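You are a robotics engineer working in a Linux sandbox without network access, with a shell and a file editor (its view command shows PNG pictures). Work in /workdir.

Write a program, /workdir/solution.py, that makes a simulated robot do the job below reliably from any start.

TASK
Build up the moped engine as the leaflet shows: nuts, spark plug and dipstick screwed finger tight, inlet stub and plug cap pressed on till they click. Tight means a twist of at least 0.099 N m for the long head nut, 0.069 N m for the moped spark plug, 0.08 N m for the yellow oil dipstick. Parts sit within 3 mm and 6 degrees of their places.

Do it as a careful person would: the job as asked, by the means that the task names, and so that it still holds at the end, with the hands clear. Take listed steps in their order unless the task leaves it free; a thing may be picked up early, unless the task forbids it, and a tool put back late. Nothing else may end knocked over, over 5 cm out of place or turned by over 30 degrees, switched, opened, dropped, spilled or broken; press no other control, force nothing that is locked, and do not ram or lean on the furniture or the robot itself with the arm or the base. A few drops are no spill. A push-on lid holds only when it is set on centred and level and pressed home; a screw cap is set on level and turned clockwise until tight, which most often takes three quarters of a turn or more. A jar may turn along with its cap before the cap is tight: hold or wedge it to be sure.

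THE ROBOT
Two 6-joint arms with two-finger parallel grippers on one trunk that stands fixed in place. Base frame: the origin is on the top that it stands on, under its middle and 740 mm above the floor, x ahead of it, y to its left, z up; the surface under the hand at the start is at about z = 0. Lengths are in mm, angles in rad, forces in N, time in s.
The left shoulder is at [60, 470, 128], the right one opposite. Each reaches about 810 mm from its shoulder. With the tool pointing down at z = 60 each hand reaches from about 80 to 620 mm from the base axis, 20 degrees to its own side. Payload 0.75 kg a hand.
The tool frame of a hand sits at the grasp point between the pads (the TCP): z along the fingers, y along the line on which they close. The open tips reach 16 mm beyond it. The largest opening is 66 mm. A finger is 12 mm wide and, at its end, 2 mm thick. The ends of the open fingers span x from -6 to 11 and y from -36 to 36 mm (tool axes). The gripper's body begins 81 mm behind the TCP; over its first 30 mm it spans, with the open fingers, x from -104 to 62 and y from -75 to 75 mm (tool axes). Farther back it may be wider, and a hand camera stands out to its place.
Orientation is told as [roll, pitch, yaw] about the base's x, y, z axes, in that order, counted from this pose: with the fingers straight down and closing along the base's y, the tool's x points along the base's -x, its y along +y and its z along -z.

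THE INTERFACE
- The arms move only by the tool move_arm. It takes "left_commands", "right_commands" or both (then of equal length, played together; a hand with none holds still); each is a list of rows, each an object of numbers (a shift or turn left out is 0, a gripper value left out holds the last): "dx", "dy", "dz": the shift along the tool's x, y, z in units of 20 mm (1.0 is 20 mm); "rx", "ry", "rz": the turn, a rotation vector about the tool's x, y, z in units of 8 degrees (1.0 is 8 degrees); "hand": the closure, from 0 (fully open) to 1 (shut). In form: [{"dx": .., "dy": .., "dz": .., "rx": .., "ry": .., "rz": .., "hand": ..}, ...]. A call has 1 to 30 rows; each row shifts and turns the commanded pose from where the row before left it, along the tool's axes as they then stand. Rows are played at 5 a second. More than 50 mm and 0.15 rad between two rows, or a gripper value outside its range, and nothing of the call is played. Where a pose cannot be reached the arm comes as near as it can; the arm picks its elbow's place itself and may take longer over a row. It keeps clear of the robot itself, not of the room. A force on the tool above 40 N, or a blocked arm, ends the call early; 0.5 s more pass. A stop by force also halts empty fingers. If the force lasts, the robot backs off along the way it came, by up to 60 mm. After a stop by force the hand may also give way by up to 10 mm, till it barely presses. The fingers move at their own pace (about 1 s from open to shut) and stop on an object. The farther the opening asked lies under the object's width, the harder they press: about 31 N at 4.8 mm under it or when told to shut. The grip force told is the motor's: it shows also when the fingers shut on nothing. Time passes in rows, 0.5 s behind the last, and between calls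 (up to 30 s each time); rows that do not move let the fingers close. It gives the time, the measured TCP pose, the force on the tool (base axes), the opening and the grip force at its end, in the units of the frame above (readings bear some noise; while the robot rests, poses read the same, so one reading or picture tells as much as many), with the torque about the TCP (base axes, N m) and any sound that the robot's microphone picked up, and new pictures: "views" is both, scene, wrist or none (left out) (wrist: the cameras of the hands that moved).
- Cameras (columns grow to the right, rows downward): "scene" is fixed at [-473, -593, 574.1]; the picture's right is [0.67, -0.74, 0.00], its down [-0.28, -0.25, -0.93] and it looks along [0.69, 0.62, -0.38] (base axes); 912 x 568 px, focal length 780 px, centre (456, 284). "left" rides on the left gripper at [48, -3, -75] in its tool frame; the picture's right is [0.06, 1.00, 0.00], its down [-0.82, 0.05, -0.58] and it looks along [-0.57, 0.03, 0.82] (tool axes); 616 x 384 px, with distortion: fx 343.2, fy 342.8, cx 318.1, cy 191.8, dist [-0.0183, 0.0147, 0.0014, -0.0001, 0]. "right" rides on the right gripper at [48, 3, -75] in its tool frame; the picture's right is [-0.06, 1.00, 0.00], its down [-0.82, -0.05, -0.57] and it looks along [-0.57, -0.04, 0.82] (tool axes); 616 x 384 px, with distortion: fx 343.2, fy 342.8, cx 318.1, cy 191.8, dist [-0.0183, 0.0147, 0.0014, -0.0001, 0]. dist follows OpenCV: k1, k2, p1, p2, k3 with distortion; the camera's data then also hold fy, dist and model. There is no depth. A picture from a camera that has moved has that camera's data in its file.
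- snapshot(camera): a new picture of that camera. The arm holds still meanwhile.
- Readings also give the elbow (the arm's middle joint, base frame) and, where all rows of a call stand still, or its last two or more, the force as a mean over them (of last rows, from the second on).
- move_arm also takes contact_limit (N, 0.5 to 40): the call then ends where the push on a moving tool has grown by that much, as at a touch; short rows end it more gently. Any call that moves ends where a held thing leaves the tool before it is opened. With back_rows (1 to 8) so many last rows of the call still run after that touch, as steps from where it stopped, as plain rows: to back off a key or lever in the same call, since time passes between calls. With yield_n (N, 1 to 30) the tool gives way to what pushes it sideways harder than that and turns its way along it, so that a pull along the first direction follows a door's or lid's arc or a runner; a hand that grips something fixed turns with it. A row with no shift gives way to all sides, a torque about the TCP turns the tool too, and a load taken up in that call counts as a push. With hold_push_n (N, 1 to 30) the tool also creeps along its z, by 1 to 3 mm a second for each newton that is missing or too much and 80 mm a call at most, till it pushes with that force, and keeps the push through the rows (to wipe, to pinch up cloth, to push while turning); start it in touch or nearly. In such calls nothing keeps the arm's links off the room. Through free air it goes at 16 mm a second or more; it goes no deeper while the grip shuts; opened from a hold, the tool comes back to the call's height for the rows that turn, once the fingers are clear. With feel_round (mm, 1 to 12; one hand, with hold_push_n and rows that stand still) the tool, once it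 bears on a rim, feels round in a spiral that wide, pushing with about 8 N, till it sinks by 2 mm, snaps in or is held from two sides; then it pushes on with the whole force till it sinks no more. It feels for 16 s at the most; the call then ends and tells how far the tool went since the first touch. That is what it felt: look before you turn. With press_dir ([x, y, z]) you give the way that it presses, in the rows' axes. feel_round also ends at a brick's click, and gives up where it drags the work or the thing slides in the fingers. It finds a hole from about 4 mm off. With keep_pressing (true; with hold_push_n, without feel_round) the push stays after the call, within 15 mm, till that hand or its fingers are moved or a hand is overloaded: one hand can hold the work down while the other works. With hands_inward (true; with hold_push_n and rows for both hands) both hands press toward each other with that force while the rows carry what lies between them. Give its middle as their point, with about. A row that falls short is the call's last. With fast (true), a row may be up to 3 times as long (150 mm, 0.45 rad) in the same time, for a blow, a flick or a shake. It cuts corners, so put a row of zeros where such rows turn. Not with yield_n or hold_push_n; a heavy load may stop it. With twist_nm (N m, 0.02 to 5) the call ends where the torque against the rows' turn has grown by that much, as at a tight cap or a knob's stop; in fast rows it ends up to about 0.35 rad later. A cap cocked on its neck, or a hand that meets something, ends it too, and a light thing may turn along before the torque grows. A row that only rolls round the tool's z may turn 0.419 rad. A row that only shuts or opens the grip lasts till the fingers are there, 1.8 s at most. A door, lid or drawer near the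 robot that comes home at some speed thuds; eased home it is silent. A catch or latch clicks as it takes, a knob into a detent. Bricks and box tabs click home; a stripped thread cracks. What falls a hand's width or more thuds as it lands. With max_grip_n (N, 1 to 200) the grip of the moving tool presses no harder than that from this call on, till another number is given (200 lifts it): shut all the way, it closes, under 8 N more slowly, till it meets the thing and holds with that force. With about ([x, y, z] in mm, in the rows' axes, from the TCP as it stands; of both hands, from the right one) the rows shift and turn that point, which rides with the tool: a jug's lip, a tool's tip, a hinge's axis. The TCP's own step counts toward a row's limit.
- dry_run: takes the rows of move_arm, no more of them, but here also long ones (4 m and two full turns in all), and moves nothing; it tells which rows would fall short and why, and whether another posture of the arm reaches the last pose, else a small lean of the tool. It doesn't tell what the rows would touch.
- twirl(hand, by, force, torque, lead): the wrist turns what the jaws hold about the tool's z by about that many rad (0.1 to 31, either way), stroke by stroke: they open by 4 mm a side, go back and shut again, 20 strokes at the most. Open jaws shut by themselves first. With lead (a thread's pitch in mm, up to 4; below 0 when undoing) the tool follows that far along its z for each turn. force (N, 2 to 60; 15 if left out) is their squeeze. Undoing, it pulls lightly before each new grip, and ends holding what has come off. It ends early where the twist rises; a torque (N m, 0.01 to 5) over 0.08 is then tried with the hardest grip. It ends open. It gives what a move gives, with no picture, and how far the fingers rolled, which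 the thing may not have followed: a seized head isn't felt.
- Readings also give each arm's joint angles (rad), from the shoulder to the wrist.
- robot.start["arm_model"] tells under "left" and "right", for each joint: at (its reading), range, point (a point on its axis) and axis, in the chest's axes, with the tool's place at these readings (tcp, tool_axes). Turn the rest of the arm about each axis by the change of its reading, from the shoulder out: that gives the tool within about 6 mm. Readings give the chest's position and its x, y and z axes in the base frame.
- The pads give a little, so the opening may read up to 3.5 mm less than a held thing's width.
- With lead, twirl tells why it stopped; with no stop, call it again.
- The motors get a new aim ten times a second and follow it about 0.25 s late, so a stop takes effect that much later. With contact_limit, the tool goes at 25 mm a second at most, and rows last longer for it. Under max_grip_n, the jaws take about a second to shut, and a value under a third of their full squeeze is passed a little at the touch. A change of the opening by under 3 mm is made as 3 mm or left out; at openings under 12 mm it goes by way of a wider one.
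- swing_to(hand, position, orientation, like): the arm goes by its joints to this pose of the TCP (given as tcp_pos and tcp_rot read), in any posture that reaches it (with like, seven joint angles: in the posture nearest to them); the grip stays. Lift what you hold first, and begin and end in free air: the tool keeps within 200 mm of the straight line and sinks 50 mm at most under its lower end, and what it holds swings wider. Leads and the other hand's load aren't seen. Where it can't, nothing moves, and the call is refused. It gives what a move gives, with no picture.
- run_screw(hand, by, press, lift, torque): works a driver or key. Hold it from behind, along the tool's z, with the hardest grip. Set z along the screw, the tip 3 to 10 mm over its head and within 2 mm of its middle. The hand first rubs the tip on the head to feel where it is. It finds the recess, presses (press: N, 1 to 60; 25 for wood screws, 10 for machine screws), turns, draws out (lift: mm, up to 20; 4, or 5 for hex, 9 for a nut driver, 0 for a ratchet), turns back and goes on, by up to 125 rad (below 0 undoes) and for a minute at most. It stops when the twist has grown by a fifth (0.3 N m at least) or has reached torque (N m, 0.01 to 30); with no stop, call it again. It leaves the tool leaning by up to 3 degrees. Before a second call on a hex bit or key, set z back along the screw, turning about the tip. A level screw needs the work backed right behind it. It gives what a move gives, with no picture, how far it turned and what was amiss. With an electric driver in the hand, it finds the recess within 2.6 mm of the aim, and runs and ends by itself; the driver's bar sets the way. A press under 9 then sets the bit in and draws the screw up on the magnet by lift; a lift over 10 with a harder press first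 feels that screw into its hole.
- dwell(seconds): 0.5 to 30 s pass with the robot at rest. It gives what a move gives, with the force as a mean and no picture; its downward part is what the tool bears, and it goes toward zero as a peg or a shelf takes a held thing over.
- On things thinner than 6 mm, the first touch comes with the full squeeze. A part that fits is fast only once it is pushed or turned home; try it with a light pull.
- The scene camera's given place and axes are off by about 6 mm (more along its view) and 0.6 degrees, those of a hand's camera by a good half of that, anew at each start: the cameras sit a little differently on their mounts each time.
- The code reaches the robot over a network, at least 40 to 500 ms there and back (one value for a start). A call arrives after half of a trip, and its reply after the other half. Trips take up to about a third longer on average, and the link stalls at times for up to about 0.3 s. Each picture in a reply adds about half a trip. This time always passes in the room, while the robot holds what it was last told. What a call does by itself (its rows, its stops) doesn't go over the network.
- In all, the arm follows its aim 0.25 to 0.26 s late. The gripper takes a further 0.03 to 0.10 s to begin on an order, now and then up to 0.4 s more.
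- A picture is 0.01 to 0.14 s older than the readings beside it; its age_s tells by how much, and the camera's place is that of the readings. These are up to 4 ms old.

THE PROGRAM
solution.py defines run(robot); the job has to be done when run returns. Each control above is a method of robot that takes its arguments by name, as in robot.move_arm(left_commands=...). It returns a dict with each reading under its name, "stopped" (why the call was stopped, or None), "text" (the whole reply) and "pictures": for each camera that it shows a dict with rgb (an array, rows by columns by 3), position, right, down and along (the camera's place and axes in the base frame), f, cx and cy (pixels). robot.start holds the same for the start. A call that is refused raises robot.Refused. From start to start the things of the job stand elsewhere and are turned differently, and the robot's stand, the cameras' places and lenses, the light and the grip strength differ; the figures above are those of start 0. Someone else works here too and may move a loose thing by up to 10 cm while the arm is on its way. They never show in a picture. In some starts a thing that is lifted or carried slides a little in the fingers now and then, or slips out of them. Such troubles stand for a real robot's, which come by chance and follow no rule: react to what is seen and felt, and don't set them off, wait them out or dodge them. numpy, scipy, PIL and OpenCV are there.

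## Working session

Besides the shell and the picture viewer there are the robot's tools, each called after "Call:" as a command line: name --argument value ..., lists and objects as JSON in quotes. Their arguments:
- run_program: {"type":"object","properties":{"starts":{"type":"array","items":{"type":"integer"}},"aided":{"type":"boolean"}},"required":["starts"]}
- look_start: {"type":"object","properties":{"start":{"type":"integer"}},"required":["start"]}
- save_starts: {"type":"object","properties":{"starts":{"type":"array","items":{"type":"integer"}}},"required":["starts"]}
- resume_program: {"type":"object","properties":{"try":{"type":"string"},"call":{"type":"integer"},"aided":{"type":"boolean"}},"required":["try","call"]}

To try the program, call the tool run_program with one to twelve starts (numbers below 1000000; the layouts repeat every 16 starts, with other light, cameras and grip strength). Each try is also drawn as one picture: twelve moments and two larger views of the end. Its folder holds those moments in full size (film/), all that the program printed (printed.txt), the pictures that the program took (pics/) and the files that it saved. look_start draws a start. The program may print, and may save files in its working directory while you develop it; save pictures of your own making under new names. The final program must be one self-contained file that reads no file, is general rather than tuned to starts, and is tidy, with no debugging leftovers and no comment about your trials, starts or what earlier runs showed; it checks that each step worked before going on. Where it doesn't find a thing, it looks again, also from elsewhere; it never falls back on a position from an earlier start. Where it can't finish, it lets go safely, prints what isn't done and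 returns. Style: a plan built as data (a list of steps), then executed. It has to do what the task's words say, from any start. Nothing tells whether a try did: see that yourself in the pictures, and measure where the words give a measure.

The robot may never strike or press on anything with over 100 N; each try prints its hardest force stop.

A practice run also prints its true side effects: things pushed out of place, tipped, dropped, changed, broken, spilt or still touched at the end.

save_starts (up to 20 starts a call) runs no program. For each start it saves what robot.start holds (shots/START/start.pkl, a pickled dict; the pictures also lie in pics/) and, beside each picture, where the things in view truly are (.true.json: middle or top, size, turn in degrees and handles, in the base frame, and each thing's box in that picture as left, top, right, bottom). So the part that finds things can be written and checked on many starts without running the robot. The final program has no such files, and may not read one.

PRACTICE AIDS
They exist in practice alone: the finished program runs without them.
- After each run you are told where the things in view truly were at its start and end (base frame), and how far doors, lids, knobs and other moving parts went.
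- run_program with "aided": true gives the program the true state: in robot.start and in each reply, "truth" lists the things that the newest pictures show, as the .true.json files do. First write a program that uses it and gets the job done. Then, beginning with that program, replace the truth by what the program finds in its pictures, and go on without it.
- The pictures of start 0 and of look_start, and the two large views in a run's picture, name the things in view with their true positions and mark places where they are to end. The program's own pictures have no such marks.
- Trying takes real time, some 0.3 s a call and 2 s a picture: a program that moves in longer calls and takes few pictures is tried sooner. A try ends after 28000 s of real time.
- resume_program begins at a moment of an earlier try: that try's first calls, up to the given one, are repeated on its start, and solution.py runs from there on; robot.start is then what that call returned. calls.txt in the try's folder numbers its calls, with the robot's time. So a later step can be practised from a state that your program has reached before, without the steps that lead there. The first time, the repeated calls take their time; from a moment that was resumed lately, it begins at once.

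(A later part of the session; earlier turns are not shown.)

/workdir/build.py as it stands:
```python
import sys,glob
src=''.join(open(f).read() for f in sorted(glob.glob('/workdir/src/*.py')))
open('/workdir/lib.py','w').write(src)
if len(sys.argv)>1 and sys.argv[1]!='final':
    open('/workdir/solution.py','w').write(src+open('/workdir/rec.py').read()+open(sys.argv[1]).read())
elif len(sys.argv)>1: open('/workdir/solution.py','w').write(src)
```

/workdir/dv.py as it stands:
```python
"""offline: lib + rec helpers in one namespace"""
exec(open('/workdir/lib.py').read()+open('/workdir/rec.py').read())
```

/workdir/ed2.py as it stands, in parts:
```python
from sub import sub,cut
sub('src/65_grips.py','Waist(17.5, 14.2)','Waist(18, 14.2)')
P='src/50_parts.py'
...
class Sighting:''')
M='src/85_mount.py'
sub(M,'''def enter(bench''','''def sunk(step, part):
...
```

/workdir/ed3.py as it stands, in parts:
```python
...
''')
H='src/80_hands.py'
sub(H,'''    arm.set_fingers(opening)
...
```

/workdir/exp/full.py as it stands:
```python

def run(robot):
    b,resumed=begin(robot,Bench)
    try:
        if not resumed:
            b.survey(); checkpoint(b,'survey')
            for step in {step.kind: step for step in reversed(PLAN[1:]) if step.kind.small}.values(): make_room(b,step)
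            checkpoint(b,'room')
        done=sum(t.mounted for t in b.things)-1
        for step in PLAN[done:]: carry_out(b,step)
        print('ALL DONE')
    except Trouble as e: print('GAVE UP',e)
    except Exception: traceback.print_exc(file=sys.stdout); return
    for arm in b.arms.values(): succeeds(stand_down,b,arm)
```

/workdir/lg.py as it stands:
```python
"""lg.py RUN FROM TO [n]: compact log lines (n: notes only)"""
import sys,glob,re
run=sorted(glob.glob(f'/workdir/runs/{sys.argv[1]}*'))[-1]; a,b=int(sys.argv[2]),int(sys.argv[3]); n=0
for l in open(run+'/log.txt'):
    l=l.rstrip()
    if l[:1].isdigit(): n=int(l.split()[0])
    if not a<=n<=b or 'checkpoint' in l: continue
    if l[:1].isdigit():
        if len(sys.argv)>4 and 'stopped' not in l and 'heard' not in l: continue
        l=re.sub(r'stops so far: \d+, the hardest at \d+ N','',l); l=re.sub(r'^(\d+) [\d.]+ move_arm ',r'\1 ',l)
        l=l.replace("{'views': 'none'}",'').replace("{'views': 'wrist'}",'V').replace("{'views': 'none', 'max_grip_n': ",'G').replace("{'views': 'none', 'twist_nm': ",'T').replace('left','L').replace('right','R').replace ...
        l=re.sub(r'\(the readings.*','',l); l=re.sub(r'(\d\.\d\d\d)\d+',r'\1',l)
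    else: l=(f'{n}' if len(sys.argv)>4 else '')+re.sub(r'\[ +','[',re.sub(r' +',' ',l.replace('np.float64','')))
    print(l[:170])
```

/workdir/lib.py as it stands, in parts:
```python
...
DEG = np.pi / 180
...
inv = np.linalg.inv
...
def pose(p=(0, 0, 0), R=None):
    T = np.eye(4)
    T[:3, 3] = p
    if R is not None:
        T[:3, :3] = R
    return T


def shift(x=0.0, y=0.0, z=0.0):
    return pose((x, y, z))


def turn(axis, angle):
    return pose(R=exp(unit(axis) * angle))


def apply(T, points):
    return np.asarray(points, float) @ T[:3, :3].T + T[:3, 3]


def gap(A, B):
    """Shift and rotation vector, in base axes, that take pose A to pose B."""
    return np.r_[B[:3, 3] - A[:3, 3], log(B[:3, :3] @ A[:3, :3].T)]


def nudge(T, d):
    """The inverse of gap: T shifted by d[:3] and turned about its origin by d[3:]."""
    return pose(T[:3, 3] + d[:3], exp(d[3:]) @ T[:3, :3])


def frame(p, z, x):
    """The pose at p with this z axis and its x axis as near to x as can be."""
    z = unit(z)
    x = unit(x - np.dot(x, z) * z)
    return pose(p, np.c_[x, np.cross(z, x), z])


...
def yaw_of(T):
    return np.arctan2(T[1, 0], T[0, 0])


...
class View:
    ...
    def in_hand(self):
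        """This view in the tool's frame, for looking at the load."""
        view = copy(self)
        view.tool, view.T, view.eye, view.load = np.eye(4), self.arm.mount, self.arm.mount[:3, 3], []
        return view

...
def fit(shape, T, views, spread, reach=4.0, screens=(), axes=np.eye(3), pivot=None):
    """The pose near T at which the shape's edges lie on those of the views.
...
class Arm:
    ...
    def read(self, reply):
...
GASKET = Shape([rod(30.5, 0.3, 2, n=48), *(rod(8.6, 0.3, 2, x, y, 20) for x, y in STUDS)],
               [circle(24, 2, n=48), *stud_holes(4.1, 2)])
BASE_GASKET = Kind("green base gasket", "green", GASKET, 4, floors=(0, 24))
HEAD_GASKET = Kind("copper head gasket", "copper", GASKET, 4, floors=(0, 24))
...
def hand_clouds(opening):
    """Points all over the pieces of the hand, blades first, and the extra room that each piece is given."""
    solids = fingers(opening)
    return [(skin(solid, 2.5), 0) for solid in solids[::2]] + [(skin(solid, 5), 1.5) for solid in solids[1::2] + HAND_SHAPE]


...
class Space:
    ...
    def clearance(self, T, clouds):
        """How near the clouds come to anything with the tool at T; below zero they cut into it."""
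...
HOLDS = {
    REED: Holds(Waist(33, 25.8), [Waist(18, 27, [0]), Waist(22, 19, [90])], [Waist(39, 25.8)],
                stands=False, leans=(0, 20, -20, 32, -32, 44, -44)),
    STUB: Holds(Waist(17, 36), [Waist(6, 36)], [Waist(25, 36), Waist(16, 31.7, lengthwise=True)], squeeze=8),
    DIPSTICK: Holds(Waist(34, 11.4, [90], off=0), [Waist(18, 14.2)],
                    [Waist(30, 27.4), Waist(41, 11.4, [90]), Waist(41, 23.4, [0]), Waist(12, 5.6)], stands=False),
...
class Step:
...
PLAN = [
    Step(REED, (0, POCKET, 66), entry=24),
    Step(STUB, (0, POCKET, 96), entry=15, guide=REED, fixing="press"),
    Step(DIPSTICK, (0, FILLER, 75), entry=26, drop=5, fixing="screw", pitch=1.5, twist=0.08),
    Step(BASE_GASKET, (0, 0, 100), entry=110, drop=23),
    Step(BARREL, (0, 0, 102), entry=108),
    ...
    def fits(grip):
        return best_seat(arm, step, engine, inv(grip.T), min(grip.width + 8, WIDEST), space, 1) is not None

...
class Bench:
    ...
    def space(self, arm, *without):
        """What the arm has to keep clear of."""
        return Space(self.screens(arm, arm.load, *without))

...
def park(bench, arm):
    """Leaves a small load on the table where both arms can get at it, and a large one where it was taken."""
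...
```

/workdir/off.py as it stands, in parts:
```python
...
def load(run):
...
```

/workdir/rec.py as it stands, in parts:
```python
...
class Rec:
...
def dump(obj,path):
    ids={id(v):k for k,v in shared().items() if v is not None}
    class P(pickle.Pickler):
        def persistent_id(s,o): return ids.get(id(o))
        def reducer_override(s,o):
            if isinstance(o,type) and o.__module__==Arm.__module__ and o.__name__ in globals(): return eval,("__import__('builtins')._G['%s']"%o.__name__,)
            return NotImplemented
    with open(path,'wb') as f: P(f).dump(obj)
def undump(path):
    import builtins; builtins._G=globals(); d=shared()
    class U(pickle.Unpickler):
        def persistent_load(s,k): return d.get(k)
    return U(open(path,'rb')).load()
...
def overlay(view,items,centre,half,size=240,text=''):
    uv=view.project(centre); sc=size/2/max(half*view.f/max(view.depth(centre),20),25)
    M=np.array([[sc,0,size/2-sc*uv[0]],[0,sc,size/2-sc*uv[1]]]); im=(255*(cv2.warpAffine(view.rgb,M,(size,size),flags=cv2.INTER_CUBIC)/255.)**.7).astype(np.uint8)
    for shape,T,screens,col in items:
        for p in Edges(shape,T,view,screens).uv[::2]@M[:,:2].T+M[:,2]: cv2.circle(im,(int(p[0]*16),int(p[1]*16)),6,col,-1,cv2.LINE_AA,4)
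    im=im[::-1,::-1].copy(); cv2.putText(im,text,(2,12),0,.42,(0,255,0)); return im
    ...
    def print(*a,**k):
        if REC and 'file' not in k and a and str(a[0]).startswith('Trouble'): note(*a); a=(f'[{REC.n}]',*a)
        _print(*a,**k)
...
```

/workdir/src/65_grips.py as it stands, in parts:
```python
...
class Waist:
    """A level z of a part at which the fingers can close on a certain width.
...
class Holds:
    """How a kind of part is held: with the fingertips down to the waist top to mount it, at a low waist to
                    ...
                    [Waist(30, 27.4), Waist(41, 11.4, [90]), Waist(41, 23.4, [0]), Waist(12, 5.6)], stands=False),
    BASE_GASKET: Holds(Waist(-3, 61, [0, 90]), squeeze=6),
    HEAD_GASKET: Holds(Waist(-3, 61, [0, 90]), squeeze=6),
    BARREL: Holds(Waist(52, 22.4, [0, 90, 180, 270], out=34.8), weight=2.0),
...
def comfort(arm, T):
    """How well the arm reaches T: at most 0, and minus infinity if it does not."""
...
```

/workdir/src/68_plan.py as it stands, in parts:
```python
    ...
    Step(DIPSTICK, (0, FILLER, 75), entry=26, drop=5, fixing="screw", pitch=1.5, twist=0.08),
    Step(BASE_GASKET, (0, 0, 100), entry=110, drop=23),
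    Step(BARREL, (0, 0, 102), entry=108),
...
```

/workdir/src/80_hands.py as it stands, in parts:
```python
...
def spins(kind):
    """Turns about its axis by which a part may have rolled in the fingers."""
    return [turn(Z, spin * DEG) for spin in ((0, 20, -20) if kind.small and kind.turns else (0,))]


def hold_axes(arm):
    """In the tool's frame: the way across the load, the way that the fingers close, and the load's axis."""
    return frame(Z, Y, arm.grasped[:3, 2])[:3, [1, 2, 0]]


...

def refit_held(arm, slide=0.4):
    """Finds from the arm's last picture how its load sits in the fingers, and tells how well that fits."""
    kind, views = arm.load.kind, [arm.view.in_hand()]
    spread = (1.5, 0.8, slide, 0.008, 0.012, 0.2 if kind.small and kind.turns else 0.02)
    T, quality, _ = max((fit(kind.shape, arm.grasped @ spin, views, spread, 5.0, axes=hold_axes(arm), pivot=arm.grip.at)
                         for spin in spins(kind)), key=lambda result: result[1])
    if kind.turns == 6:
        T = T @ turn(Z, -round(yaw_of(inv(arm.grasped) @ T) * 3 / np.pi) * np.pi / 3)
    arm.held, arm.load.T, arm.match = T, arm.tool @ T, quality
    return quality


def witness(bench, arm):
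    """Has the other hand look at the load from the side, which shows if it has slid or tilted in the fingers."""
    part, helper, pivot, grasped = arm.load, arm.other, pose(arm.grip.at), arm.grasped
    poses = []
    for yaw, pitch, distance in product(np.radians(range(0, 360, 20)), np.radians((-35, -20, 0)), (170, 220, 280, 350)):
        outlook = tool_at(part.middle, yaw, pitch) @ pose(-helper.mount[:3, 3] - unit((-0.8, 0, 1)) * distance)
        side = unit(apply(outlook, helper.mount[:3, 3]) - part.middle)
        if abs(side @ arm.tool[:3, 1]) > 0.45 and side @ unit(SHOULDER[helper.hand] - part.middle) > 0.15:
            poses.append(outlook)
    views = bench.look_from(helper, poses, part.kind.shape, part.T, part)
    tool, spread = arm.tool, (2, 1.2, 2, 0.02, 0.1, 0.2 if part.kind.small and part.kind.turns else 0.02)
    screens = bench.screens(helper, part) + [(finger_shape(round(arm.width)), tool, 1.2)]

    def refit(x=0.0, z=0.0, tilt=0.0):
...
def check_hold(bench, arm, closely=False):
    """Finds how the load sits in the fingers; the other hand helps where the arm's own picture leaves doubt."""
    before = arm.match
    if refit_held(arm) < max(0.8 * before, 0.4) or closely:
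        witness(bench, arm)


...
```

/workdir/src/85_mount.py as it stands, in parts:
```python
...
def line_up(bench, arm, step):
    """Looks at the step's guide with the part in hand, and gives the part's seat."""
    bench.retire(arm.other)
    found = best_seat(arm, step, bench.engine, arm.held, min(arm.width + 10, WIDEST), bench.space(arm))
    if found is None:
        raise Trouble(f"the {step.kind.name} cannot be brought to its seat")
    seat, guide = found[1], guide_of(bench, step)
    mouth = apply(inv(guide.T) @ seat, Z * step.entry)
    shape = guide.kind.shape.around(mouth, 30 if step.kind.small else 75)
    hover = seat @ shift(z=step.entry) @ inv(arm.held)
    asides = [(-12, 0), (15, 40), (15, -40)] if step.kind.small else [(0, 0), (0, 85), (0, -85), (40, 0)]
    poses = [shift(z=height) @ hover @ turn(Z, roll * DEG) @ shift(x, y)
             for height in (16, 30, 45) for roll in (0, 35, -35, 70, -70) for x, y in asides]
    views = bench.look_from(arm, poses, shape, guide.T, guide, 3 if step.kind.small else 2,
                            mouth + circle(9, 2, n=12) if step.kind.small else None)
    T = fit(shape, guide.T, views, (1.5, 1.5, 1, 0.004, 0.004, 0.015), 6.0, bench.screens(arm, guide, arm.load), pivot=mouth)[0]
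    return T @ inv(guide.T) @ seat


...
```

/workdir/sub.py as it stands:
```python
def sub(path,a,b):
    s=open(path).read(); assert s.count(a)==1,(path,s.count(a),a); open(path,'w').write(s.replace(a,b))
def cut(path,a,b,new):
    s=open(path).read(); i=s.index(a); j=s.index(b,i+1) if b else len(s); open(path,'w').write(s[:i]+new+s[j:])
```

View /tmp/m.png

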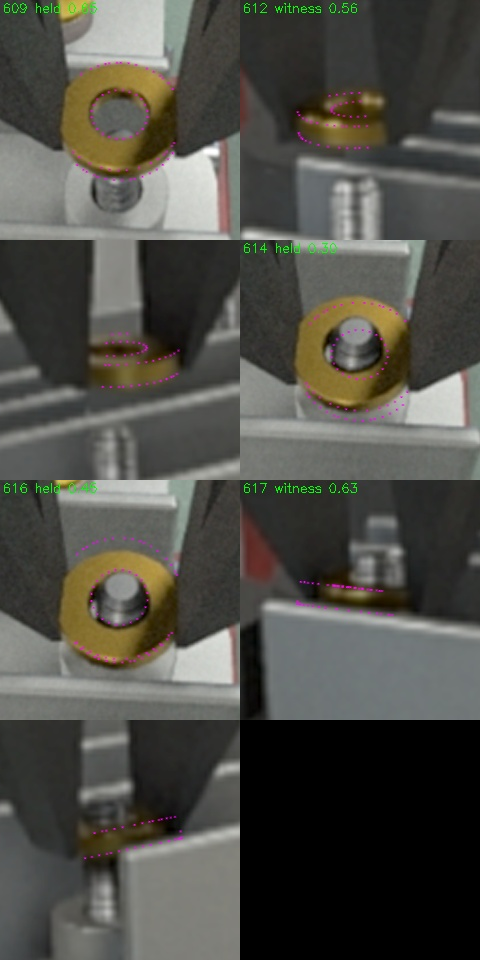

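```bash
cd /workdir && cat > an47.py <<'E'
from dv import *
import glob
K={id(k.shape):k for k in HOLDS}
ims=[]
for run in sys.argv[2:]:
  for R in sorted(glob.glob(f'runs/{run}*')):
    print('==',R,flush=True); last=0; lk=None
    for p in sorted(glob.glob(R+'/dbg/*.pkl')):
        d=undump(p)
        if len(d)!=3: continue
        shape,before,views=d; kind=K[id(shape)]
        ax=frame(Z,Y,before[:3,2])[:3,[1,2,0]]; piv=apply(inv(before),Z*12+X*3.3)
        if kind.small: piv=Z*piv[2]
        sp=0.2 if kind.small and kind.turns else 0.02
        T0,q0,_=fit(shape,before,views,(1.5,.8,.4,.008,.012,sp),5.,axes=ax,pivot=piv)
        if lk is not kind: last=0
        if q0>max(.9*last,.5): last=q0; lk=kind; continue
        S=[nudge(T0@pose(piv),np.r_[x,0,0,0,t*DEG,0])@pose(-piv)@turn(Z,s*DEG) for x in ((0,-2.5,2.5) if kind.small else (0,)) for t in (0,-6,6,-12,12) for s in ((0,) if kind.small else (0,4,-4,8,-8))]
        best=max((fit(shape,T,views,(2,.8,2,.02,.06,max(sp,.05)),5.,axes=ax,pivot=piv) for T in S),key=lambda r:r[1])
        g=gap(T0@pose(piv),best[0]@pose(piv))
        if best[1]>q0+0.07 and kind.shape is not GASKET:
            print(os.path.basename(p),kind.name,f'{last:.2f} {q0:.2f} {best[1]:.2f}',g[:3].round(1),(g[3:]/DEG).round(1),flush=True)
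            ims.append(overlay(views[0],[(shape,T0,(),(0,255,255)),(shape,best[0],(),(255,0,255))],apply(best[0],shape.middle),shape.radius*1.1,size=240,text=R[5:]+' '+os.path.basename(p)[:4]))
        last=q0; lk=kind
pickle.dump(ims,open(sys.argv[1],'wb'))
E
export OMP_NUM_THREADS=1; (timeout 560 python3 an47.py /tmp/a.pkl 033_start0 033_start1 033_start2 033_start3 035_start11 > /tmp/a.txt 2>&1 &) ; timeout 560 python3 an47.py /tmp/b.pkl 033_start4 033_start5 033_start6 033_start7 035_start8 > /tmp/b.txt 2>&1; sleep 5; wc -l /tmp/a.txt /tmp/b.txt; cat /tmp/a.txt /tmp/b.txt | cut -c1-110 | head -150
```

```text
  84 /tmp/a.txt
  64 /tmp/b.txt
 148 total
== runs/033_start0
0068_012.pkl inlet stub 0.00 0.32 0.45 [-1.8 -0.6 -3.8] [  1.5 -10.9   1.5]
0070_013.pkl inlet stub 0.32 0.26 0.37 [-1.9 -0.7 -3.2] [  1.1 -10.2   1.4]
0085_016.pkl inlet stub 0.26 0.29 0.39 [-2.4  0.4 -0.8] [  0.  -10.9   0.7]
0094_020.pkl inlet stub 0.49 0.37 0.51 [ 0.1  0.1 -0.2] [ 0.3  4.8 -0.7]
0096_021.pkl inlet stub 0.37 0.33 0.51 [ 0.9 -0.1 -1.2] [ 0.4  3.7 -0.7]
0165_036.pkl dipstick 0.53 0.45 0.57 [2.3 0.  0.2] [ -0.3 -16.8   1.4]
0167_037.pkl dipstick 0.45 0.38 0.58 [1.2 0.1 0.4] [ -0.3 -18.9  -0.4]
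0173_039.pkl dipstick 0.38 0.47 0.62 [ 3.2 -0.3 -0.8] [ -0.6 -16.8  -9.4]
0174_040.pkl dipstick 0.47 0.46 0.55 [ 2.8 -0.  -0.1] [ -0.4 -15.4   1.7]
0351_113.pkl washer 0.64 0.55 0.63 [ 0.2 -0.3 -1.3] [ 0.1  9.4 -0.1]
0429_140.pkl washer 0.65 0.22 0.64 [-1.9  0.9 -2.9] [-0.2  9.7  0. ]
0433_143.pkl washer 0.52 0.13 0.50 [-4.1  0.9 -1.1] [ -0.2 -12.9  -0.5]
== runs/033_start1
0114_026.pkl dipstick 0.57 0.49 0.59 [ 2.5 -0.1 -0.2] [  0.4 -17.6   2.3]
0118_028.pkl dipstick 0.49 0.45 0.63 [ 2.7 -0.  -0.5] [  0.1 -18.6   0.9]
0123_030.pkl dipstick 0.45 0.44 0.61 [2.4 0.1 0.4] [ -0.1 -18.3   1.9]
0299_104.pkl washer 0.66 0.56 0.69 [-0.  -0.1 -3.3] [ 0.2 11.6 -0.1]
0325_114.pkl washer 0.67 0.50 0.70 [-0.4 -0.1 -2.5] [ 0.1 11.3  0. ]
0353_123.pkl washer 0.63 0.21 0.69 [ 4.6 -0.1  1.5] [ 0.4 11.1 -0.2]
0358_125.pkl washer 0.21 0.24 0.57 [ 4.7 -0.1  1.1] [-0.3 11.7  0.2]
0361_126.pkl washer 0.24 0.25 0.57 [4.8 0.1 1.1] [-0.4 11.6  0.2]
0421_147.pkl washer 0.61 0.17 0.60 [2.8 0.1 0.3] [ 0.1 11.2 -0. ]
0426_149.pkl washer 0.17 0.23 0.55 [ 4.2 -0.1  0.8] [-0.2 12.   0.1]
0428_150.pkl washer 0.23 0.25 0.55 [ 4.3 -0.3  0.8] [-0.2 12.   0.1]
0448_158.pkl washer 0.64 0.54 0.63 [-0.1 -0.1 -3. ] [ 0.2 11.1 -0.1]
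0467_163.pkl washer 0.62 0.55 0.63 [-0.3  0.   0.5] [-0.1  2.1 -0. ]
0476_168.pkl washer 0.66 0.54 0.63 [-0.1 -0.1 -3.3] [ 0.1 11.6 -0.1]
0500_178.pkl washer 0.60 0.26 0.64 [ 4.6 -0.4  1.3] [ 0.4 11.3 -0.2]
0502_179.pkl washer 0.26 0.28 0.41 [ 4.  -0.2  1.4] [ 0.1 13.5  0. ]
0751_247.pkl head nut 0.52 0.44 0.58 [ 1.3 -0.2 -1.3] [0.1 2.9 0.2]
0983_292.pkl head nut 0.72 0.36 0.63 [-2.3  0.1 -2. ] [-0.2  0.3  1.3]
0987_294.pkl head nut 0.36 0.30 0.56 [-2.4  0.2 -1.5] [-0.2  0.5  0.3]
0989_295.pkl head nut 0.30 0.30 0.56 [-2.3 -0.1 -1.5] [-0.1  0.3  2.1]
== runs/033_start2
0098_024.pkl dipstick 0.00 0.42 0.57 [-0.5  0.  -0.3] [ 0.  11.1  0.4]
0099_025.pkl dipstick 0.42 0.44 0.57 [-0.4 -0.1  0.5] [-1.8  4.4  0.5]
0311_108.pkl washer 0.64 0.56 0.63 [ 0.9 -0.2 -1.2] [-0. -1. -0.]
0363_126.pkl washer 0.64 0.53 0.65 [-0.7 -0.1 -1.7] [ 0.2 11.2 -0.1]
0429_148.pkl washer 0.62 0.21 0.69 [3.6 0.4 2.8] [ 0.2  8.8 -0. ]
0454_157.pkl washer 0.64 0.41 0.57 [0.1 0.3 0.6] [  0.3 -10.7   0.2]
0456_158.pkl washer 0.41 0.43 0.57 [0.1 0.4 0.7] [  0.3 -10.7   0.2]
0459_160.pkl washer 0.43 0.29 0.68 [-3.8  0.2 -2.3] [-0.  -9.7 -0.1]
0461_161.pkl washer 0.29 0.29 0.69 [-3.7  0.4 -2.5] [-0.  -9.6 -0.2]
0486_170.pkl washer 0.61 0.38 0.63 [-1.2  1.   0.1] [-0.4  0.5 -0.1]
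0489_172.pkl washer 0.38 0.26 0.66 [-2.   0.4 -1.2] [  0.1 -10.1   0.1]
0491_173.pkl washer 0.26 0.26 0.66 [-2.5  0.2 -1.6] [ 0.1 -7.5  0.1]
0554_195.pkl washer 0.60 0.24 0.67 [-3.7 -0.7 -1.6] [ 0.4 11.2 -0.2]
0558_197.pkl washer 0.24 0.21 0.59 [-4.1 -0.8 -1.6] [ 0.5 10.6 -0.3]
0560_198.pkl washer 0.21 0.22 0.59 [-4.2 -0.8 -1.7] [ 0.5 10.5 -0.2]
0584_206.pkl washer 0.64 0.51 0.67 [-0.4 -0.1 -1.7] [ 0.3 10.5 -0.2]
0588_209.pkl washer 0.55 0.19 0.56 [-4.  -0.7 -1.8] [ 0.1 -6.6  0.2]
0591_210.pkl washer 0.19 0.20 0.51 [-3.4 -0.6 -1.3] [  0.1 -12.4   0.3]
0623_223.pkl washer 0.55 0.21 0.55 [-4.7 -0.3 -0.2] [  0.  -12.6   0.1]
0626_224.pkl washer 0.21 0.20 0.55 [-4.7 -0.4 -0.1] [  0.1 -12.6   0.1]
0647_232.pkl washer 0.66 0.57 0.69 [-0.9  0.1 -1.5] [ 0.2 11.2 -0.2]
0706_256.pkl washer 0.58 0.48 0.64 [-1.2  0.   1.1] [0.  8.  0.1]
1350_393.pkl plug cap 0.62 0.50 0.65 [ 1.4  0.2 -1.7] [0.1 4.2 0.5]
1478_425.pkl plug cap 0.58 0.49 0.58 [-0.4 -0.  -0.1] [ 0.1 -2.  -0.2]
== runs/033_start3
0115_027.pkl dipstick 0.55 0.48 0.55 [ 2.2  0.1 -1.5] [ -0.6 -12.    1.9]
0119_029.pkl dipstick 0.48 0.46 0.55 [ 1.9  0.1 -0.9] [  0.  -10.1  -0.7]
0121_030.pkl dipstick 0.46 0.45 0.55 [ 1.8  0.1 -0.9] [ -0.1 -10.1  -1. ]
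0125_032.pkl dipstick 0.45 0.45 0.56 [ 1.5 -0.  -0.8] [-0.5 -5.7  0. ]
== runs/035_start11
0097_014.pkl inlet stub 0.00 0.36 0.44 [-3.2 -0.1  0.1] [ -0.7 -12.1  -0.8]
0186_032.pkl dipstick 0.65 0.30 0.53 [-2.3  0.  -1.4] [-8.1  6.  -2.3]
0188_033.pkl dipstick 0.30 0.36 0.53 [-1.7  0.4 -2.1] [-8.7  8.4 -1.9]
0201_035.pkl dipstick 0.36 0.36 0.53 [-1.7  0.1 -2. ] [-6.6  8.4 -1.9]
0209_037.pkl dipstick 0.36 0.36 0.54 [-2.2  0.3 -1.5] [-8.2  6.5 -1.9]
0214_038.pkl dipstick 0.36 0.35 0.54 [-2.2  0.3 -1.5] [-8.2  6.4 -1.9]
0231_041.pkl dipstick 0.35 0.33 0.54 [-1.4  0.1 -0.1] [ 0.6 -2.   0.1]
0233_042.pkl dipstick 0.33 0.37 0.56 [-0.8  0.2 -3.3] [-2.9  8.3 -0.3]
0250_044.pkl dipstick 0.37 0.47 0.55 [ 0.8  0.1 -0.2] [  0.6 -15.4   0.4]
0258_046.pkl dipstick 0.47 0.46 0.68 [0.9 0.  0.3] [ -0.2 -18.8   0.4]
0267_048.pkl dipstick 0.46 0.43 0.59 [ 1.  -0.2 -0.6] [ -0.7 -16.9  -7.7]
0487_125.pkl washer 0.66 0.25 0.68 [ 4.5 -0.1  1.7] [ 0.5 12.9 -0.3]
0554_141.pkl washer 0.62 0.46 0.74 [ 1.2 -0.  -0.7] [ -0.  -17.1   0.1]
0558_142.pkl washer 0.46 0.47 0.74 [ 1.  -0.  -0.4] [ -0.1 -16.8   0.1]
0558_143.pkl washer 0.47 0.32 0.46 [-1.   0.  -0.9] [  0.2 -14.1   0.1]
0680_173.pkl washer 0.64 0.56 0.64 [-0.6  0.   0.6] [ 0.   6.8 -0.1]
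1455_294.pkl plug cap 0.69 0.31 0.51 [ 1.9  0.1 -1.1] [ 0.6 -3.6  0.2]
1463_296.pkl plug cap 0.31 0.33 0.52 [ 1.7  0.1 -0.6] [ 0.2 -3.4  0.2]
1474_298.pkl plug cap 0.33 0.35 0.53 [ 1.7  0.1 -0.7] [ 0.3 -3.5  0.3]
== runs/033_start4
0049_004.pkl reed block 0.00 0.45 0.63 [ 2.4  0.8 -2.6] [-5.7  2.3 -1.7]
0363_146.pkl washer 0.65 0.53 0.70 [-0.  -0.1 -2.4] [ 0.  11.3 -0.1]
0388_155.pkl washer 0.67 0.55 0.68 [-0.4 -0.2 -2.3] [ 0.  10.3  0. ]
0417_167.pkl washer 0.64 0.56 0.63 [-0.9  0.1  0.7] [0. 7. 0.]
0479_190.pkl washer 0.58 0.16 0.59 [-4.1 -0.1 -1.6] [ 0.  -1.4  0.1]
0502_197.pkl washer 0.64 0.21 0.67 [ 4.4 -0.6  1.6] [ 0.2 11.5 -0. ]
0504_198.pkl washer 0.21 0.21 0.67 [ 4.4 -0.6  1.6] [ 0.2 11.5 -0. ]
0530_210.pkl washer 0.56 0.16 0.58 [-3.7  0.  -2.2] [-0.  -1.9  0.1]
0532_211.pkl washer 0.16 0.17 0.58 [-3.7  0.  -2.2] [-0.  -1.9  0.1]
0597_235.pkl washer 0.58 0.18 0.48 [ 4.2 -0.4  0.5] [ 0.2  5.1 -0.2]
0600_236.pkl washer 0.18 0.18 0.47 [ 4.  -0.7  0.6] [ 0.3  4.8 -0.2]
0620_244.pkl washer 0.69 0.26 0.71 [ 1.  -1.3  1. ] [ 0.4 12.4 -0.1]
0624_246.pkl washer 0.26 0.42 0.60 [-0.4 -0.6  1.7] [0.  7.4 0.1]
0646_254.pkl washer 0.67 0.24 0.33 [3.7 0.1 1.4] [-0.1 11.7  0.1]
0650_256.pkl washer 0.24 0.17 0.60 [ 3.4 -0.5  2.3] [-0.1 17.9  0.1]
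0652_257.pkl washer 0.17 0.17 0.60 [ 3.4 -0.1  2.2] [-0.2 18.1  0.1]
== runs/033_start5
0051_005.pkl reed block 0.58 0.51 0.61 [0.7 0.2 0.4] [-1.3 -7.7  0.3]
0093_017.pkl inlet stub 0.00 0.32 0.42 [-2.   0.1 -2.3] [ -0.7 -10.8  -0.9]
0103_022.pkl inlet stub 0.57 0.41 0.55 [-0.1 -0.  -0.1] [ 0.8  4.8 -0.6]
0105_023.pkl inlet stub 0.41 0.36 0.54 [ 0.9 -0.2 -1.2] [ 0.9  7.2 -0.9]
0164_034.pkl dipstick 0.61 0.47 0.59 [ 2.3 -0.1  0. ] [ -1.1 -14.5   0.4]
0168_036.pkl dipstick 0.47 0.46 0.67 [ 2.8  0.  -0. ] [ -0.6 -18.1   2.4]
0173_038.pkl dipstick 0.46 0.45 0.57 [2.3 0.1 0.3] [ -0.6 -15.2   2.5]
0373_121.pkl washer 0.71 0.59 0.69 [-0.8 -0.1  2.3] [ 0.1 -6.1 -0.1]
0411_134.pkl washer 0.71 0.60 0.71 [-0.2 -0.1  0.1] [0.1 3.5 0.2]
0423_142.pkl washer 0.63 0.54 0.65 [ 0.3 -0.2 -4.5] [ 0. 10. -0.]
0931_246.pkl spark plug 0.57 0.51 0.63 [ 0.7 -0.3 -1. ] [0.6 0.1 2.7]
1059_269.pkl plug cap 0.60 0.48 0.61 [ 1.  -0.1 -1.2] [-0.7  2.8  0.6]
== runs/033_start6
0065_012.pkl inlet stub 0.00 0.28 0.39 [-1.1 -0.7  1.4] [ 0.  -6.3  0.6]
0120_025.pkl dipstick 0.65 0.50 0.60 [ 0.4 -0.2 -0.5] [ 4.2 -1.5  0.5]
0325_105.pkl washer 0.64 0.50 0.67 [-0.6 -0.3  2.9] [ -0.1 -11.9  -0.1]
0367_119.pkl washer 0.61 0.50 0.63 [-0.7 -0.3  2.6] [ -0.  -11.5  -0.1]
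0405_132.pkl washer 0.63 0.49 0.61 [-0.4 -0.2  0.5] [0.2 4.4 0.1]
0445_146.pkl washer 0.62 0.47 0.65 [-0.6 -0.2  2.6] [ -0.1 -11.4  -0.1]
0598_183.pkl head nut 0.46 0.45 0.52 [ 0.8 -0.2 -1.4] [0.2 0.1 1.5]
0888_240.pkl spark plug 0.47 0.27 0.54 [ 2.1 -0.8 -1.2] [-0.3 -0.6  0.3]
== runs/033_start7
0068_013.pkl inlet stub 0.31 0.33 0.43 [-2.8 -0.4 -2.4] [  1.6 -13.1   1.8]
0085_016.pkl inlet stub 0.33 0.28 0.42 [-2.9  0.1 -1.1] [ -0.3 -13.3   0.7]
0095_020.pkl inlet stub 0.57 0.47 0.59 [-0. -0.  0.] [-1.   1.9 -0. ]
0302_104.pkl washer 0.62 0.53 0.64 [-0.5  0.1  1.2] [-0.1  1.5 -0. ]
0318_111.pkl washer 0.59 0.53 0.62 [-0.2 -0.1  0.7] [0.2 1.9 0. ]
0343_117.pkl washer 0.66 0.56 0.64 [-0.5 -0.   1. ] [-0.   1.7 -0.1]
0381_131.pkl washer 0.64 0.51 0.66 [ 0.3 -0.3  0.6] [ 0.1  5.4 -0.1]
0408_142.pkl washer 0.36 0.22 0.56 [ 3.8 -0.7  1.5] [ 0.3 14.6 -0.2]
0410_143.pkl washer 0.22 0.23 0.55 [ 3.8 -0.7  1.5] [ 0.3 14.7 -0.2]
0430_151.pkl washer 0.67 0.35 0.52 [ 4.4 -0.1  0.3] [-0.1 13.7  0.1]
0434_153.pkl washer 0.35 0.19 0.52 [ 5.1 -0.2 -0.3] [-0.   7.7  0.1]
0437_154.pkl washer 0.19 0.22 0.55 [ 5.5  0.3 -0.9] [-0.1  6.2  0. ]
0457_162.pkl washer 0.67 0.37 0.52 [ 4.4 -0.2  1. ] [ 0.   4.6 -0.1]
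0461_164.pkl washer 0.37 0.24 0.59 [ 3.4 -0.5  2.4] [ 0.2 15.1 -0.1]
0463_165.pkl washer 0.24 0.24 0.60 [ 3.3 -0.5  2.4] [ 0.2 15.2 -0.1]
0487_175.pkl washer 0.33 0.18 0.68 [4.  0.1 2.8] [-0.  15.9  0. ]
0489_176.pkl washer 0.18 0.18 0.69 [3.9 0.2 2.8] [-0.  15.9  0. ]
== runs/035_start8
0042_002.pkl head nut 0.00 0.47 0.66 [-1.8 -0.1 -0.7] [ 0.2 -1.8  0.3]
0044_003.pkl head nut 0.47 0.40 0.61 [-1.6 -0.1  0.3] [ 0.6 -1.7  0.2]
0108_016.pkl inlet stub 0.00 0.34 0.43 [-1.9 -0.6 -3.4] [  0.1 -10.    0.2]
0210_035.pkl dipstick 0.62 0.53 0.64 [-1.4 -0.  -0.7] [-0.1 -6.1  0.2]
0224_037.pkl dipstick 0.53 0.31 0.62 [ 1.7 -0.4  0.6] [  0.2 -18.6  -0.7]
0232_039.pkl dipstick 0.31 0.50 0.61 [ 3.  -0.2 -0.9] [ -0.7 -17.7 -10.1]
```

```bash
cd /workdir && python3 - <<'E'
from sub import *
s=open('an47.py').read()
s=s.replace("if q0>max(.9*last,.5):","if q0>.78*last or last<.45 or not kind.small:")
s=s.replace("for x in ((0,-2.5,2.5) if kind.small else (0,)) for t in (0,-6,6,-12,12)","for x in (0,-2.5,2.5) for t in (0,)")
s=s.replace("nudge(T0@","nudge(before@").replace("(2,.8,2,.02,.06,max(sp,.05))","(1.5,.8,1.2,.008,.03,sp)").replace("if best[1]>q0+0.07 and kind.shape is not GASKET","if 1").replace("g=gap(T0@","g=gap(before@")
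open('an48.py','w').write(s)
E
export OMP_NUM_THREADS=1; timeout 560 python3 an48.py /tmp/a.pkl 033_ 035_ 2>&1 | cut -c1-110
```

```text
== runs/033_start0
0094_020.pkl inlet stub 0.49 0.37 0.50 [ 0.1  0.  -0.4] [ 0.3  4.5 -0.3]
0429_140.pkl washer 0.65 0.22 0.50 [-2.5  0.4 -0.3] [-0.   0.3 -0. ]
0433_143.pkl washer 0.52 0.13 0.18 [-2.8 -0.2 -0.2] [ 0.  -0.2  0. ]
== runs/033_start1
0325_114.pkl washer 0.67 0.50 0.62 [ 1.5 -0.1 -1.3] [-0.  -0.8 -0. ]
0353_123.pkl washer 0.63 0.21 0.49 [4.6 0.2 0.9] [-0.   0.2 -0. ]
0421_147.pkl washer 0.61 0.17 0.48 [ 3.1 -0.2 -0.1] [0.  0.1 0. ]
0500_178.pkl washer 0.60 0.26 0.45 [4.4 0.2 1. ] [-0.  0.  0.]
0640_225.pkl head nut 0.70 0.54 0.54 [ 0.  -0.  -0.1] [0.1 0.  0.4]
0983_292.pkl head nut 0.72 0.36 0.61 [-2.2 -0.1 -1.3] [-0.1  0.4  1.2]
1103_310.pkl spark plug 0.57 0.34 0.36 [-0.1 -0.   0.2] [-0.1 -0.2 -1.8]
== runs/033_start2
0429_148.pkl washer 0.62 0.21 0.50 [3.5 0.2 0.3] [ 0.   0.6 -0. ]
0454_157.pkl washer 0.64 0.41 0.48 [ 0.3 -0.1 -1. ] [ 0.  -1.1  0. ]
0486_170.pkl washer 0.61 0.38 0.63 [-1.4  0.8  0.2] [-0.1  0.2 -0. ]
0554_195.pkl washer 0.60 0.24 0.54 [-2.8 -0.5 -0.2] [ 0.  -0.2  0. ]
0588_209.pkl washer 0.55 0.19 0.23 [-2.3 -0.   0. ] [ 0. -0. -0.]
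0623_223.pkl washer 0.55 0.21 0.22 [-2.3  0.2 -0.1] [-0.  -0.1  0. ]
== runs/033_start3
== runs/033_start4
0479_190.pkl washer 0.58 0.16 0.58 [-4.3  0.1 -1.3] [-0.  -0.7  0. ]
0502_197.pkl washer 0.64 0.21 0.46 [ 4.1 -0.2  1.2] [-0.  -0.2  0. ]
0530_210.pkl washer 0.56 0.16 0.56 [-4.   0.3 -1.5] [-0.  -0.7 -0. ]
0597_235.pkl washer 0.58 0.18 0.18 [0.4 0.3 0. ] [0.  0.1 0. ]
0620_244.pkl washer 0.69 0.26 0.62 [ 2.6 -0.9  0.8] [0. 0. 0.]
0646_254.pkl washer 0.67 0.24 0.25 [ 0.   0.3 -0.2] [-0.  -0.1 -0. ]
0844_305.pkl head nut 0.80 0.61 0.62 [-0.5 -0.9  0.6] [ 0.1  0.9 -0.6]
== runs/033_start5
0103_022.pkl inlet stub 0.57 0.41 0.44 [ 0.1  0.  -0.4] [-0.2  3.9 -0.2]
0164_034.pkl dipstick 0.61 0.47 0.47 [ 0.2 -0.4  0.6] [-0.1  1.1  0.7]
0629_191.pkl head nut 0.70 0.53 0.55 [ 0.2 -0.2 -0.4] [-0.   0.3  2. ]
== runs/033_start6
0120_025.pkl dipstick 0.65 0.50 0.54 [-0.2 -0.5 -0.4] [-4.  -1.7  0.9]
0445_146.pkl washer 0.62 0.47 0.57 [ 1.2 -1.1 -0.5] [-0.  -0.8 -0. ]
0687_199.pkl head nut 0.80 0.59 0.59 [ 0.  -0.9 -0.4] [-0.1  0.6 -1. ]
0873_237.pkl spark plug 0.63 0.47 0.47 [-0.1  0.1  0.2] [-0.1 -0.2 -1. ]
0888_240.pkl spark plug 0.47 0.27 0.53 [ 1.9 -0.9 -1. ] [-0.2 -0.1  0.1]
== runs/033_start7
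0404_140.pkl washer 0.65 0.36 0.36 [-0.4  0.3 -0.5] [ 0. -0. -0.]
0430_151.pkl washer 0.67 0.35 0.49 [3.4 0.  0.3] [-0. -0.  0.]
0457_162.pkl washer 0.67 0.37 0.37 [-0.2  0.3 -0.2] [-0.   0.1 -0. ]
0483_173.pkl washer 0.66 0.33 0.33 [-0.4  0.1 -0.4] [ 0. -0. -0.]
0857_276.pkl head nut 0.69 0.53 0.55 [ 0.7 -0.  -0.4] [-2.4  1.3 -0.4]
== runs/035_start10
== runs/035_start11
0186_032.pkl dipstick 0.65 0.30 0.40 [-2.2 -0.8 -0.8] [16.1 -0.6  0.2]
0487_125.pkl washer 0.66 0.25 0.51 [3.2 0.3 1. ] [-0. -0.  0.]
0554_141.pkl washer 0.62 0.46 0.48 [-0.3 -0.2 -0.7] [ 0.  -0.6 -0. ]
0558_143.pkl washer 0.47 0.32 0.35 [-2.1  0.2 -0.9] [-0.  -0.5  0. ]
1210_256.pkl head nut 0.78 0.56 0.56 [ 0.4 -0.1 -0.3] [-0.   0.4 -0.3]
1455_294.pkl plug cap 0.69 0.31 0.49 [ 1.8 -0.2 -0.9] [ 0.6 -3.6  0.2]
== runs/035_start12
0096_011.pkl reed block 0.62 0.42 0.62 [ 2.2 -0.2 -0.9] [-0.  -1.5  0.2]
== runs/035_start13
== runs/035_start14
0116_018.pkl reed block 0.52 0.40 0.55 [ 0.2 -0.1  2.1] [ 0.2 -0.7  1.4]
0193_035.pkl inlet stub 0.51 0.37 0.44 [ 0.   0.1 -0.1] [ 0.3  3.3 -0.1]
0258_046.pkl dipstick 0.67 0.52 0.55 [-1.   0.5 -0.2] [-3.3  1.1  1. ]
== runs/035_start15
== runs/035_start8
0224_037.pkl dipstick 0.53 0.31 0.44 [-2.2 -0.2 -0.3] [-0.1 -0.4  2.1]
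== runs/035_start9
```

```bash
cd /workdir && cp -r src src_bak_ctx11 && cat > ed1.py <<'E'
from sub import *
cut('src/80_hands.py','def refit_held','def witness','''def refit_held(arm, slide=0.4):
    """Finds from the arm's last picture how its load sits in the fingers, and tells how well that fits."""
    kind, views, pivot = arm.load.kind, [arm.view.in_hand()], pose(arm.grip.at)

    def refit(starts, *spread):
        spread += (0.2 if kind.small and kind.turns else 0.03,)
        return max((fit(kind.shape, T, views, spread, 5.0, axes=hold_axes(arm), pivot=arm.grip.at)[:2] for T in starts),
                   key=lambda result: result[1])

    T, quality = refit((arm.grasped @ spin for spin in spins(kind)), 1.5, 0.8, slide, 0.008, 0.012)
    if quality < max(0.85 * arm.match, 0.5):
        if kind.small:
            slid, better = refit((shift(x) @ T for x in (0, -2.5, 2.5)), 1.5, 0.8, 1.2, 0.008, 0.03)
        else:
            turns = product(np.radians(range(-12, 13, 6)), np.radians(range(-8, 9, 4)))
            slid, better = refit((nudge(T @ pivot, np.r_[0, 0, 0, 0, angles]) @ inv(pivot) for angles in turns), 2, 0.8, 2, 0.02, 0.06)
        if better > quality + 0.08:
            arm.grasped, T, quality = slid, slid, better
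    if kind.turns == 6:
        T = T @ turn(Z, -round(yaw_of(inv(arm.grasped) @ T) * 3 / np.pi) * np.pi / 3)
    arm.held, arm.load.T, arm.match = T, arm.tool @ T, quality
    return quality


''')
sub('src/80_hands.py','''    before = arm.match
    if refit_held(arm) < max(0.8 * before, 0.4) or closely:
        witness(bench, arm)''','''    before, grasped = arm.match, arm.grasped
    if refit_held(arm) < max(0.8 * before, 0.4) or closely or arm.load.kind.small and arm.grasped is not grasped:
        witness(bench, arm)''')
sub('src/65_grips.py','''    BASE_GASKET: Holds(Waist(-3, 61, [0, 90]), squeeze=6),
    HEAD_GASKET: Holds(Waist(-3, 61, [0, 90]), squeeze=6),''','''    BASE_GASKET: Holds(Waist(-3, 61, [0, 90])),
    HEAD_GASKET: Holds(Waist(-3, 61, [0, 90])),''')
E
python3 ed1.py; python3 build.py; cat > /tmp/t.py <<'E'
from dv import *
b=undump('runs/035_start13/ck/'+[l.split()[0] for l in open('runs/035_start13/ck/list.txt') if 'brought green' in l][0]+'.pkl')
a=b.arms['left']; step=PLAN[3]; sp=b.space(a); base=inv(a.grip.T); piv=pose(a.grip.at)
print(a.held[:3,3],base[:3,3])
for drop in (23,27,30,33):
    out=[]
    for dz,t,s in ((3,0,0),(0,0,0),(0,6,0),(0,-6,0),(3,6,0),(3,-6,0),(3,0,5.5),(3,0,-5.5),(3,0,8),(3,0,-8),(3,12,0),(3,-12,0)):
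        held=nudge(base@piv,np.r_[0,0,dz,0,t*DEG,s*DEG])@inv(piv)
        R=[]
        for k in range(4):
            seat=b.engine.T@step.seat@turn(Z,k*np.pi/2); low=seat@shift(z=drop)@inv(held)
            if comfort(a,low)>-np.inf: R.append(sp.clearance(shift(z=2)@low,hand_clouds(66)))
        out.append(round(max(R),1))
    print(drop,[float(o) for o in out])
E
PYTHONPATH=$PYTHONPATH:. python3 /tmp/t.py
```

```text
[ 3.77 -0.5  11.87] [ 3.3  0.  13. ]
23 [4.1, 2.3, 0.4, -1.1, 2.6, 1.9, 1.6, 1.6, 0.3, 0.3, -0.2, -0.1]
27 [4.1, 4.1, 3.6, 2.9, 4.1, 3.7, 1.6, 1.6, 0.3, 0.3, 3.7, 3.6]
30 [4.1, 4.1, 4.1, 3.8, 4.1, 3.7, 1.6, 1.6, 0.3, 0.3, 3.8, 4.1]
33 [4.1, 4.1, 4.1, 3.8, 4.1, 3.7, 1.6, 1.6, 0.3, 0.3, 3.8, 4.1]
```

```bash
cd /workdir && python3 - <<'E'
from sub import *
sub('src/68_plan.py','entry=110, drop=23','entry=110, drop=28')
sub('src/85_mount.py','''    if found is None:
''','''    if found is None:
        park(bench, arm)
''')
E
cat runs/035_start10/printed.txt | cut -c1-300 | head -5; python3 lg.py 035_start10 130 175 | grep -v look_for | cut -c1-160 | tail -42
```

```text
block@67 stub@116 [167] Trouble: the left arm was stopped in row 2 (left hand): the force on the tool passed its limit at 40 N (the readings are from after the stop); the commanded pose is now the measured one.
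Traceback (most recent call last):
  File "solution.py", line 2316, in run
    for step in PLAN[done:]: carry_out(b,step)
                             ~~~~~~~~~^^^^^^^^
133 L 22 V [232.2 -56.0 220.3] [1.0 -1.0 -0.4] [-0.03 -0.02 0.06] 66.0 0.1
 # held moved [-0.7 0.1 -0.7] [-0.4 -3.4 -0.5] off plan [-0.2 0.4 -0.1] [-3.4 -3.2 -1.5] q0.56
 # held moved [0.7 -0.1 0.7] [0.4 3.4 0.5] off plan [0.5 0.3 0.6] [-3.1 0.2 -0.9] q0.63
135 L 25  [265.3 386.3 293.4] [2.7 -0.9 2.0] [-0.03 -0.03 0.02] 66.0 0.1
 # witness [168, 167] sees [-1.3 0.6 -0.6] [7. -3.7 1. ] off plan [-0.8 0.9 -0. ] [4. -3.5 -0. ] q0.38
136 L 2 G200} [265.3 388.5 292.4] [2.2 -0.8 2.1] [-0.01 -0.03 0.05] 23.8 0.0
138 L 20 V [199.1 -91.6 232.9] [-1.3 4.8 -2.0] [0.04 0.01 0.04] 23.8 0.0
139 L 4  [204.5 -97.9 219.7] [0.9 -1.2 2.5] [0.06 0.02 -0.02] 23.8 0.0
140 L 3  [209.6 -106.2 208.0] [-1.4 5.5 -0.5] [0.09 -0.03 0.0] 23.8 0.1
141 L 2 G200} [209.5 -106.8 208.7] [-2.3 6.0 -0.4] [-0.03 -0.04 0.01] 10.8 32.9
142 R 2 G200} [223.3 -141.3 184.4] [0.4 -0.7 -0.5] [0.04 0.01 0.04] 24.0 0.0
143 R 5  [249.6 -181.0 206.1] [-0.7 0.9 -2.0] [0.02 -0.06 0.0] 24.0 0.1
145 R 19  [263.9 -407.5 291.6] [0.4 0.4 -0.5] [0.03 0.01 -0.05] 24.0 0.1
146 snapshot {'camera': 'L'}
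 # held moved [-0.4 0.6 -0.1] [-0. -0.1 -1.4] off plan [0.4 0.6 -0.2] [-0. -0.2 -1.4] q0.55
148 L 11 V [248.3 -27.2 175.0] [-2.1 4.3 -0.1] [0.03 -0.02 0.04] 10.8 32.7
150 L 30 V [309.5 1.1 170.7] [3.2 -5.0 0.7] [-0.06 -0.04 0.04] 10.8 32.8
152 L 11 V [282.8 -27.6 178.4] [-4.0 6.5 -0.6] [-0.02 -0.04 0.07] 10.8 33.0
 # fit line_up moved [0.7 -1.2 -0.4] [0.1 0. 0. ] q0.61 n1076
154 L 18 V [292.3 -37.9 168.4] [-1.4 3.3 -0.6] [0.02 0.02 -0.07] 10.8 32.9
 # held moved [1.4 -0.1 0.3] [0.1 0.2 9.3] off plan [1.8 0.5 0. ] [0.1 -0. 7.9] q0.47
156 R 18 V [240.2 -152.4 155.0] [0.0 1.1 1.4] [-0.06 0.03 -0.04] 24.0 0.0
158 R 25 V [360.5 -147.8 162.3] [0.6 1.0 1.2] [-0.09 0.04 0.02] 24.0 0.0
 # held moved [-3. -0.5 5.2] [-0.1 -0.1 -13.5] off plan [-1.2 -0. 5.2] [-0.1 -0.2 -5.6] q0.40
 # held moved [3. 0.5 -5.2] [0.1 0.1 13.5] off plan [1.8 0.5 0. ] [0.1 -0. 7.9] q0.47
160 R 27  [261.3 -408.8 290.0] [0.1 1.0 -1.8] [0.04 -0.05 0.06] 24.0 0.0
 # witness [220, 218] sees [-4.3 -0.9 5.2] [-0.1 -0.2 2.4] off plan [-2.5 -0.4 5.3] [-0. -0.2 10.3] q0.40
161 L 5  [289.9 -40.3 159.8] [4.0 -7.8 1.1] [0.05 -0.02 -0.01] 10.8 32.7
162 L 2  [289.9 -36.5 163.7] [3.2 -7.4 1.5] [0.02 0.05 -0.01] 10.8 33.6
163 L 2  [290.7 -37.5 164.2] [4.3 -6.2 2.2] [-0.01 0.06 -0.02] 10.8 32.8
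164 L 9 V [290.1 -38.5 149.9] [0.2 0.1 -0.1] [0.0 -0.04 0.02] 10.8 32.4
 # held moved [0.2 -0.2 0.1] [-0.1 -0.3 -4.4] off plan [2. 0.3 0.2] [-0.1 -0.3 3.5] q0.46
 # entered [0.7 -0.1 -7.9]
165 L 5  [290.7 -39.4 142.9] [2.9 -5.0 6.7] [0.04 0.05 0.02] 10.8 33.1
166 L 5  [290.7 -37.5 143.0] [0.2 2.5 -0.3] [0.03 -0.03 -0.02] 11.0 32.5 stopped in row 2 (L hand): the force on the tool passed its limit at 40 N 
167 494.4 swing_to L 0 {'hand': 'L'} [290.9 -38.0 142.5] [3.6 -7.1 3.1] [0.02 0.09 0.01] 11.0 32.9  
 # Trouble: the left arm was stopped in row 2 (left hand): the force on the tool passed its limit at 40 N (the readings are from after the stop); the commanded 
168 L 2  [290.7 -37.8 142.6] [0.0 -0.7 -0.7] [-0.03 -0.02 0.03] 11.0 32.9  
169 L 2 G200} [290.9 -37.7 142.7] [2.5 -4.3 1.0] [0.0 0.05 -0.03] 20.0 0.0  
170 L 6  [291.0 -34.4 176.9] [-2.9 5.7 -2.2] [-0.04 -0.02 -0.06] 20.0 0.1  
172 L 16 V [296.5 -20.9 179.1] [1.7 -4.8 1.1] [0.07 0.01 -0.03] 20.0 0.1  
174 L 23 V [274.2 -30.5 174.2] [-2.0 5.7 -1.4] [-0.06 0.01 -0.05] 20.0 0.0  
```

```bash
cd /workdir && python3 build.py exp/full.py && python3 build.py && python3 -c "import ast;ast.parse(open('solution.py').read())"
```

```text
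(no output)
```

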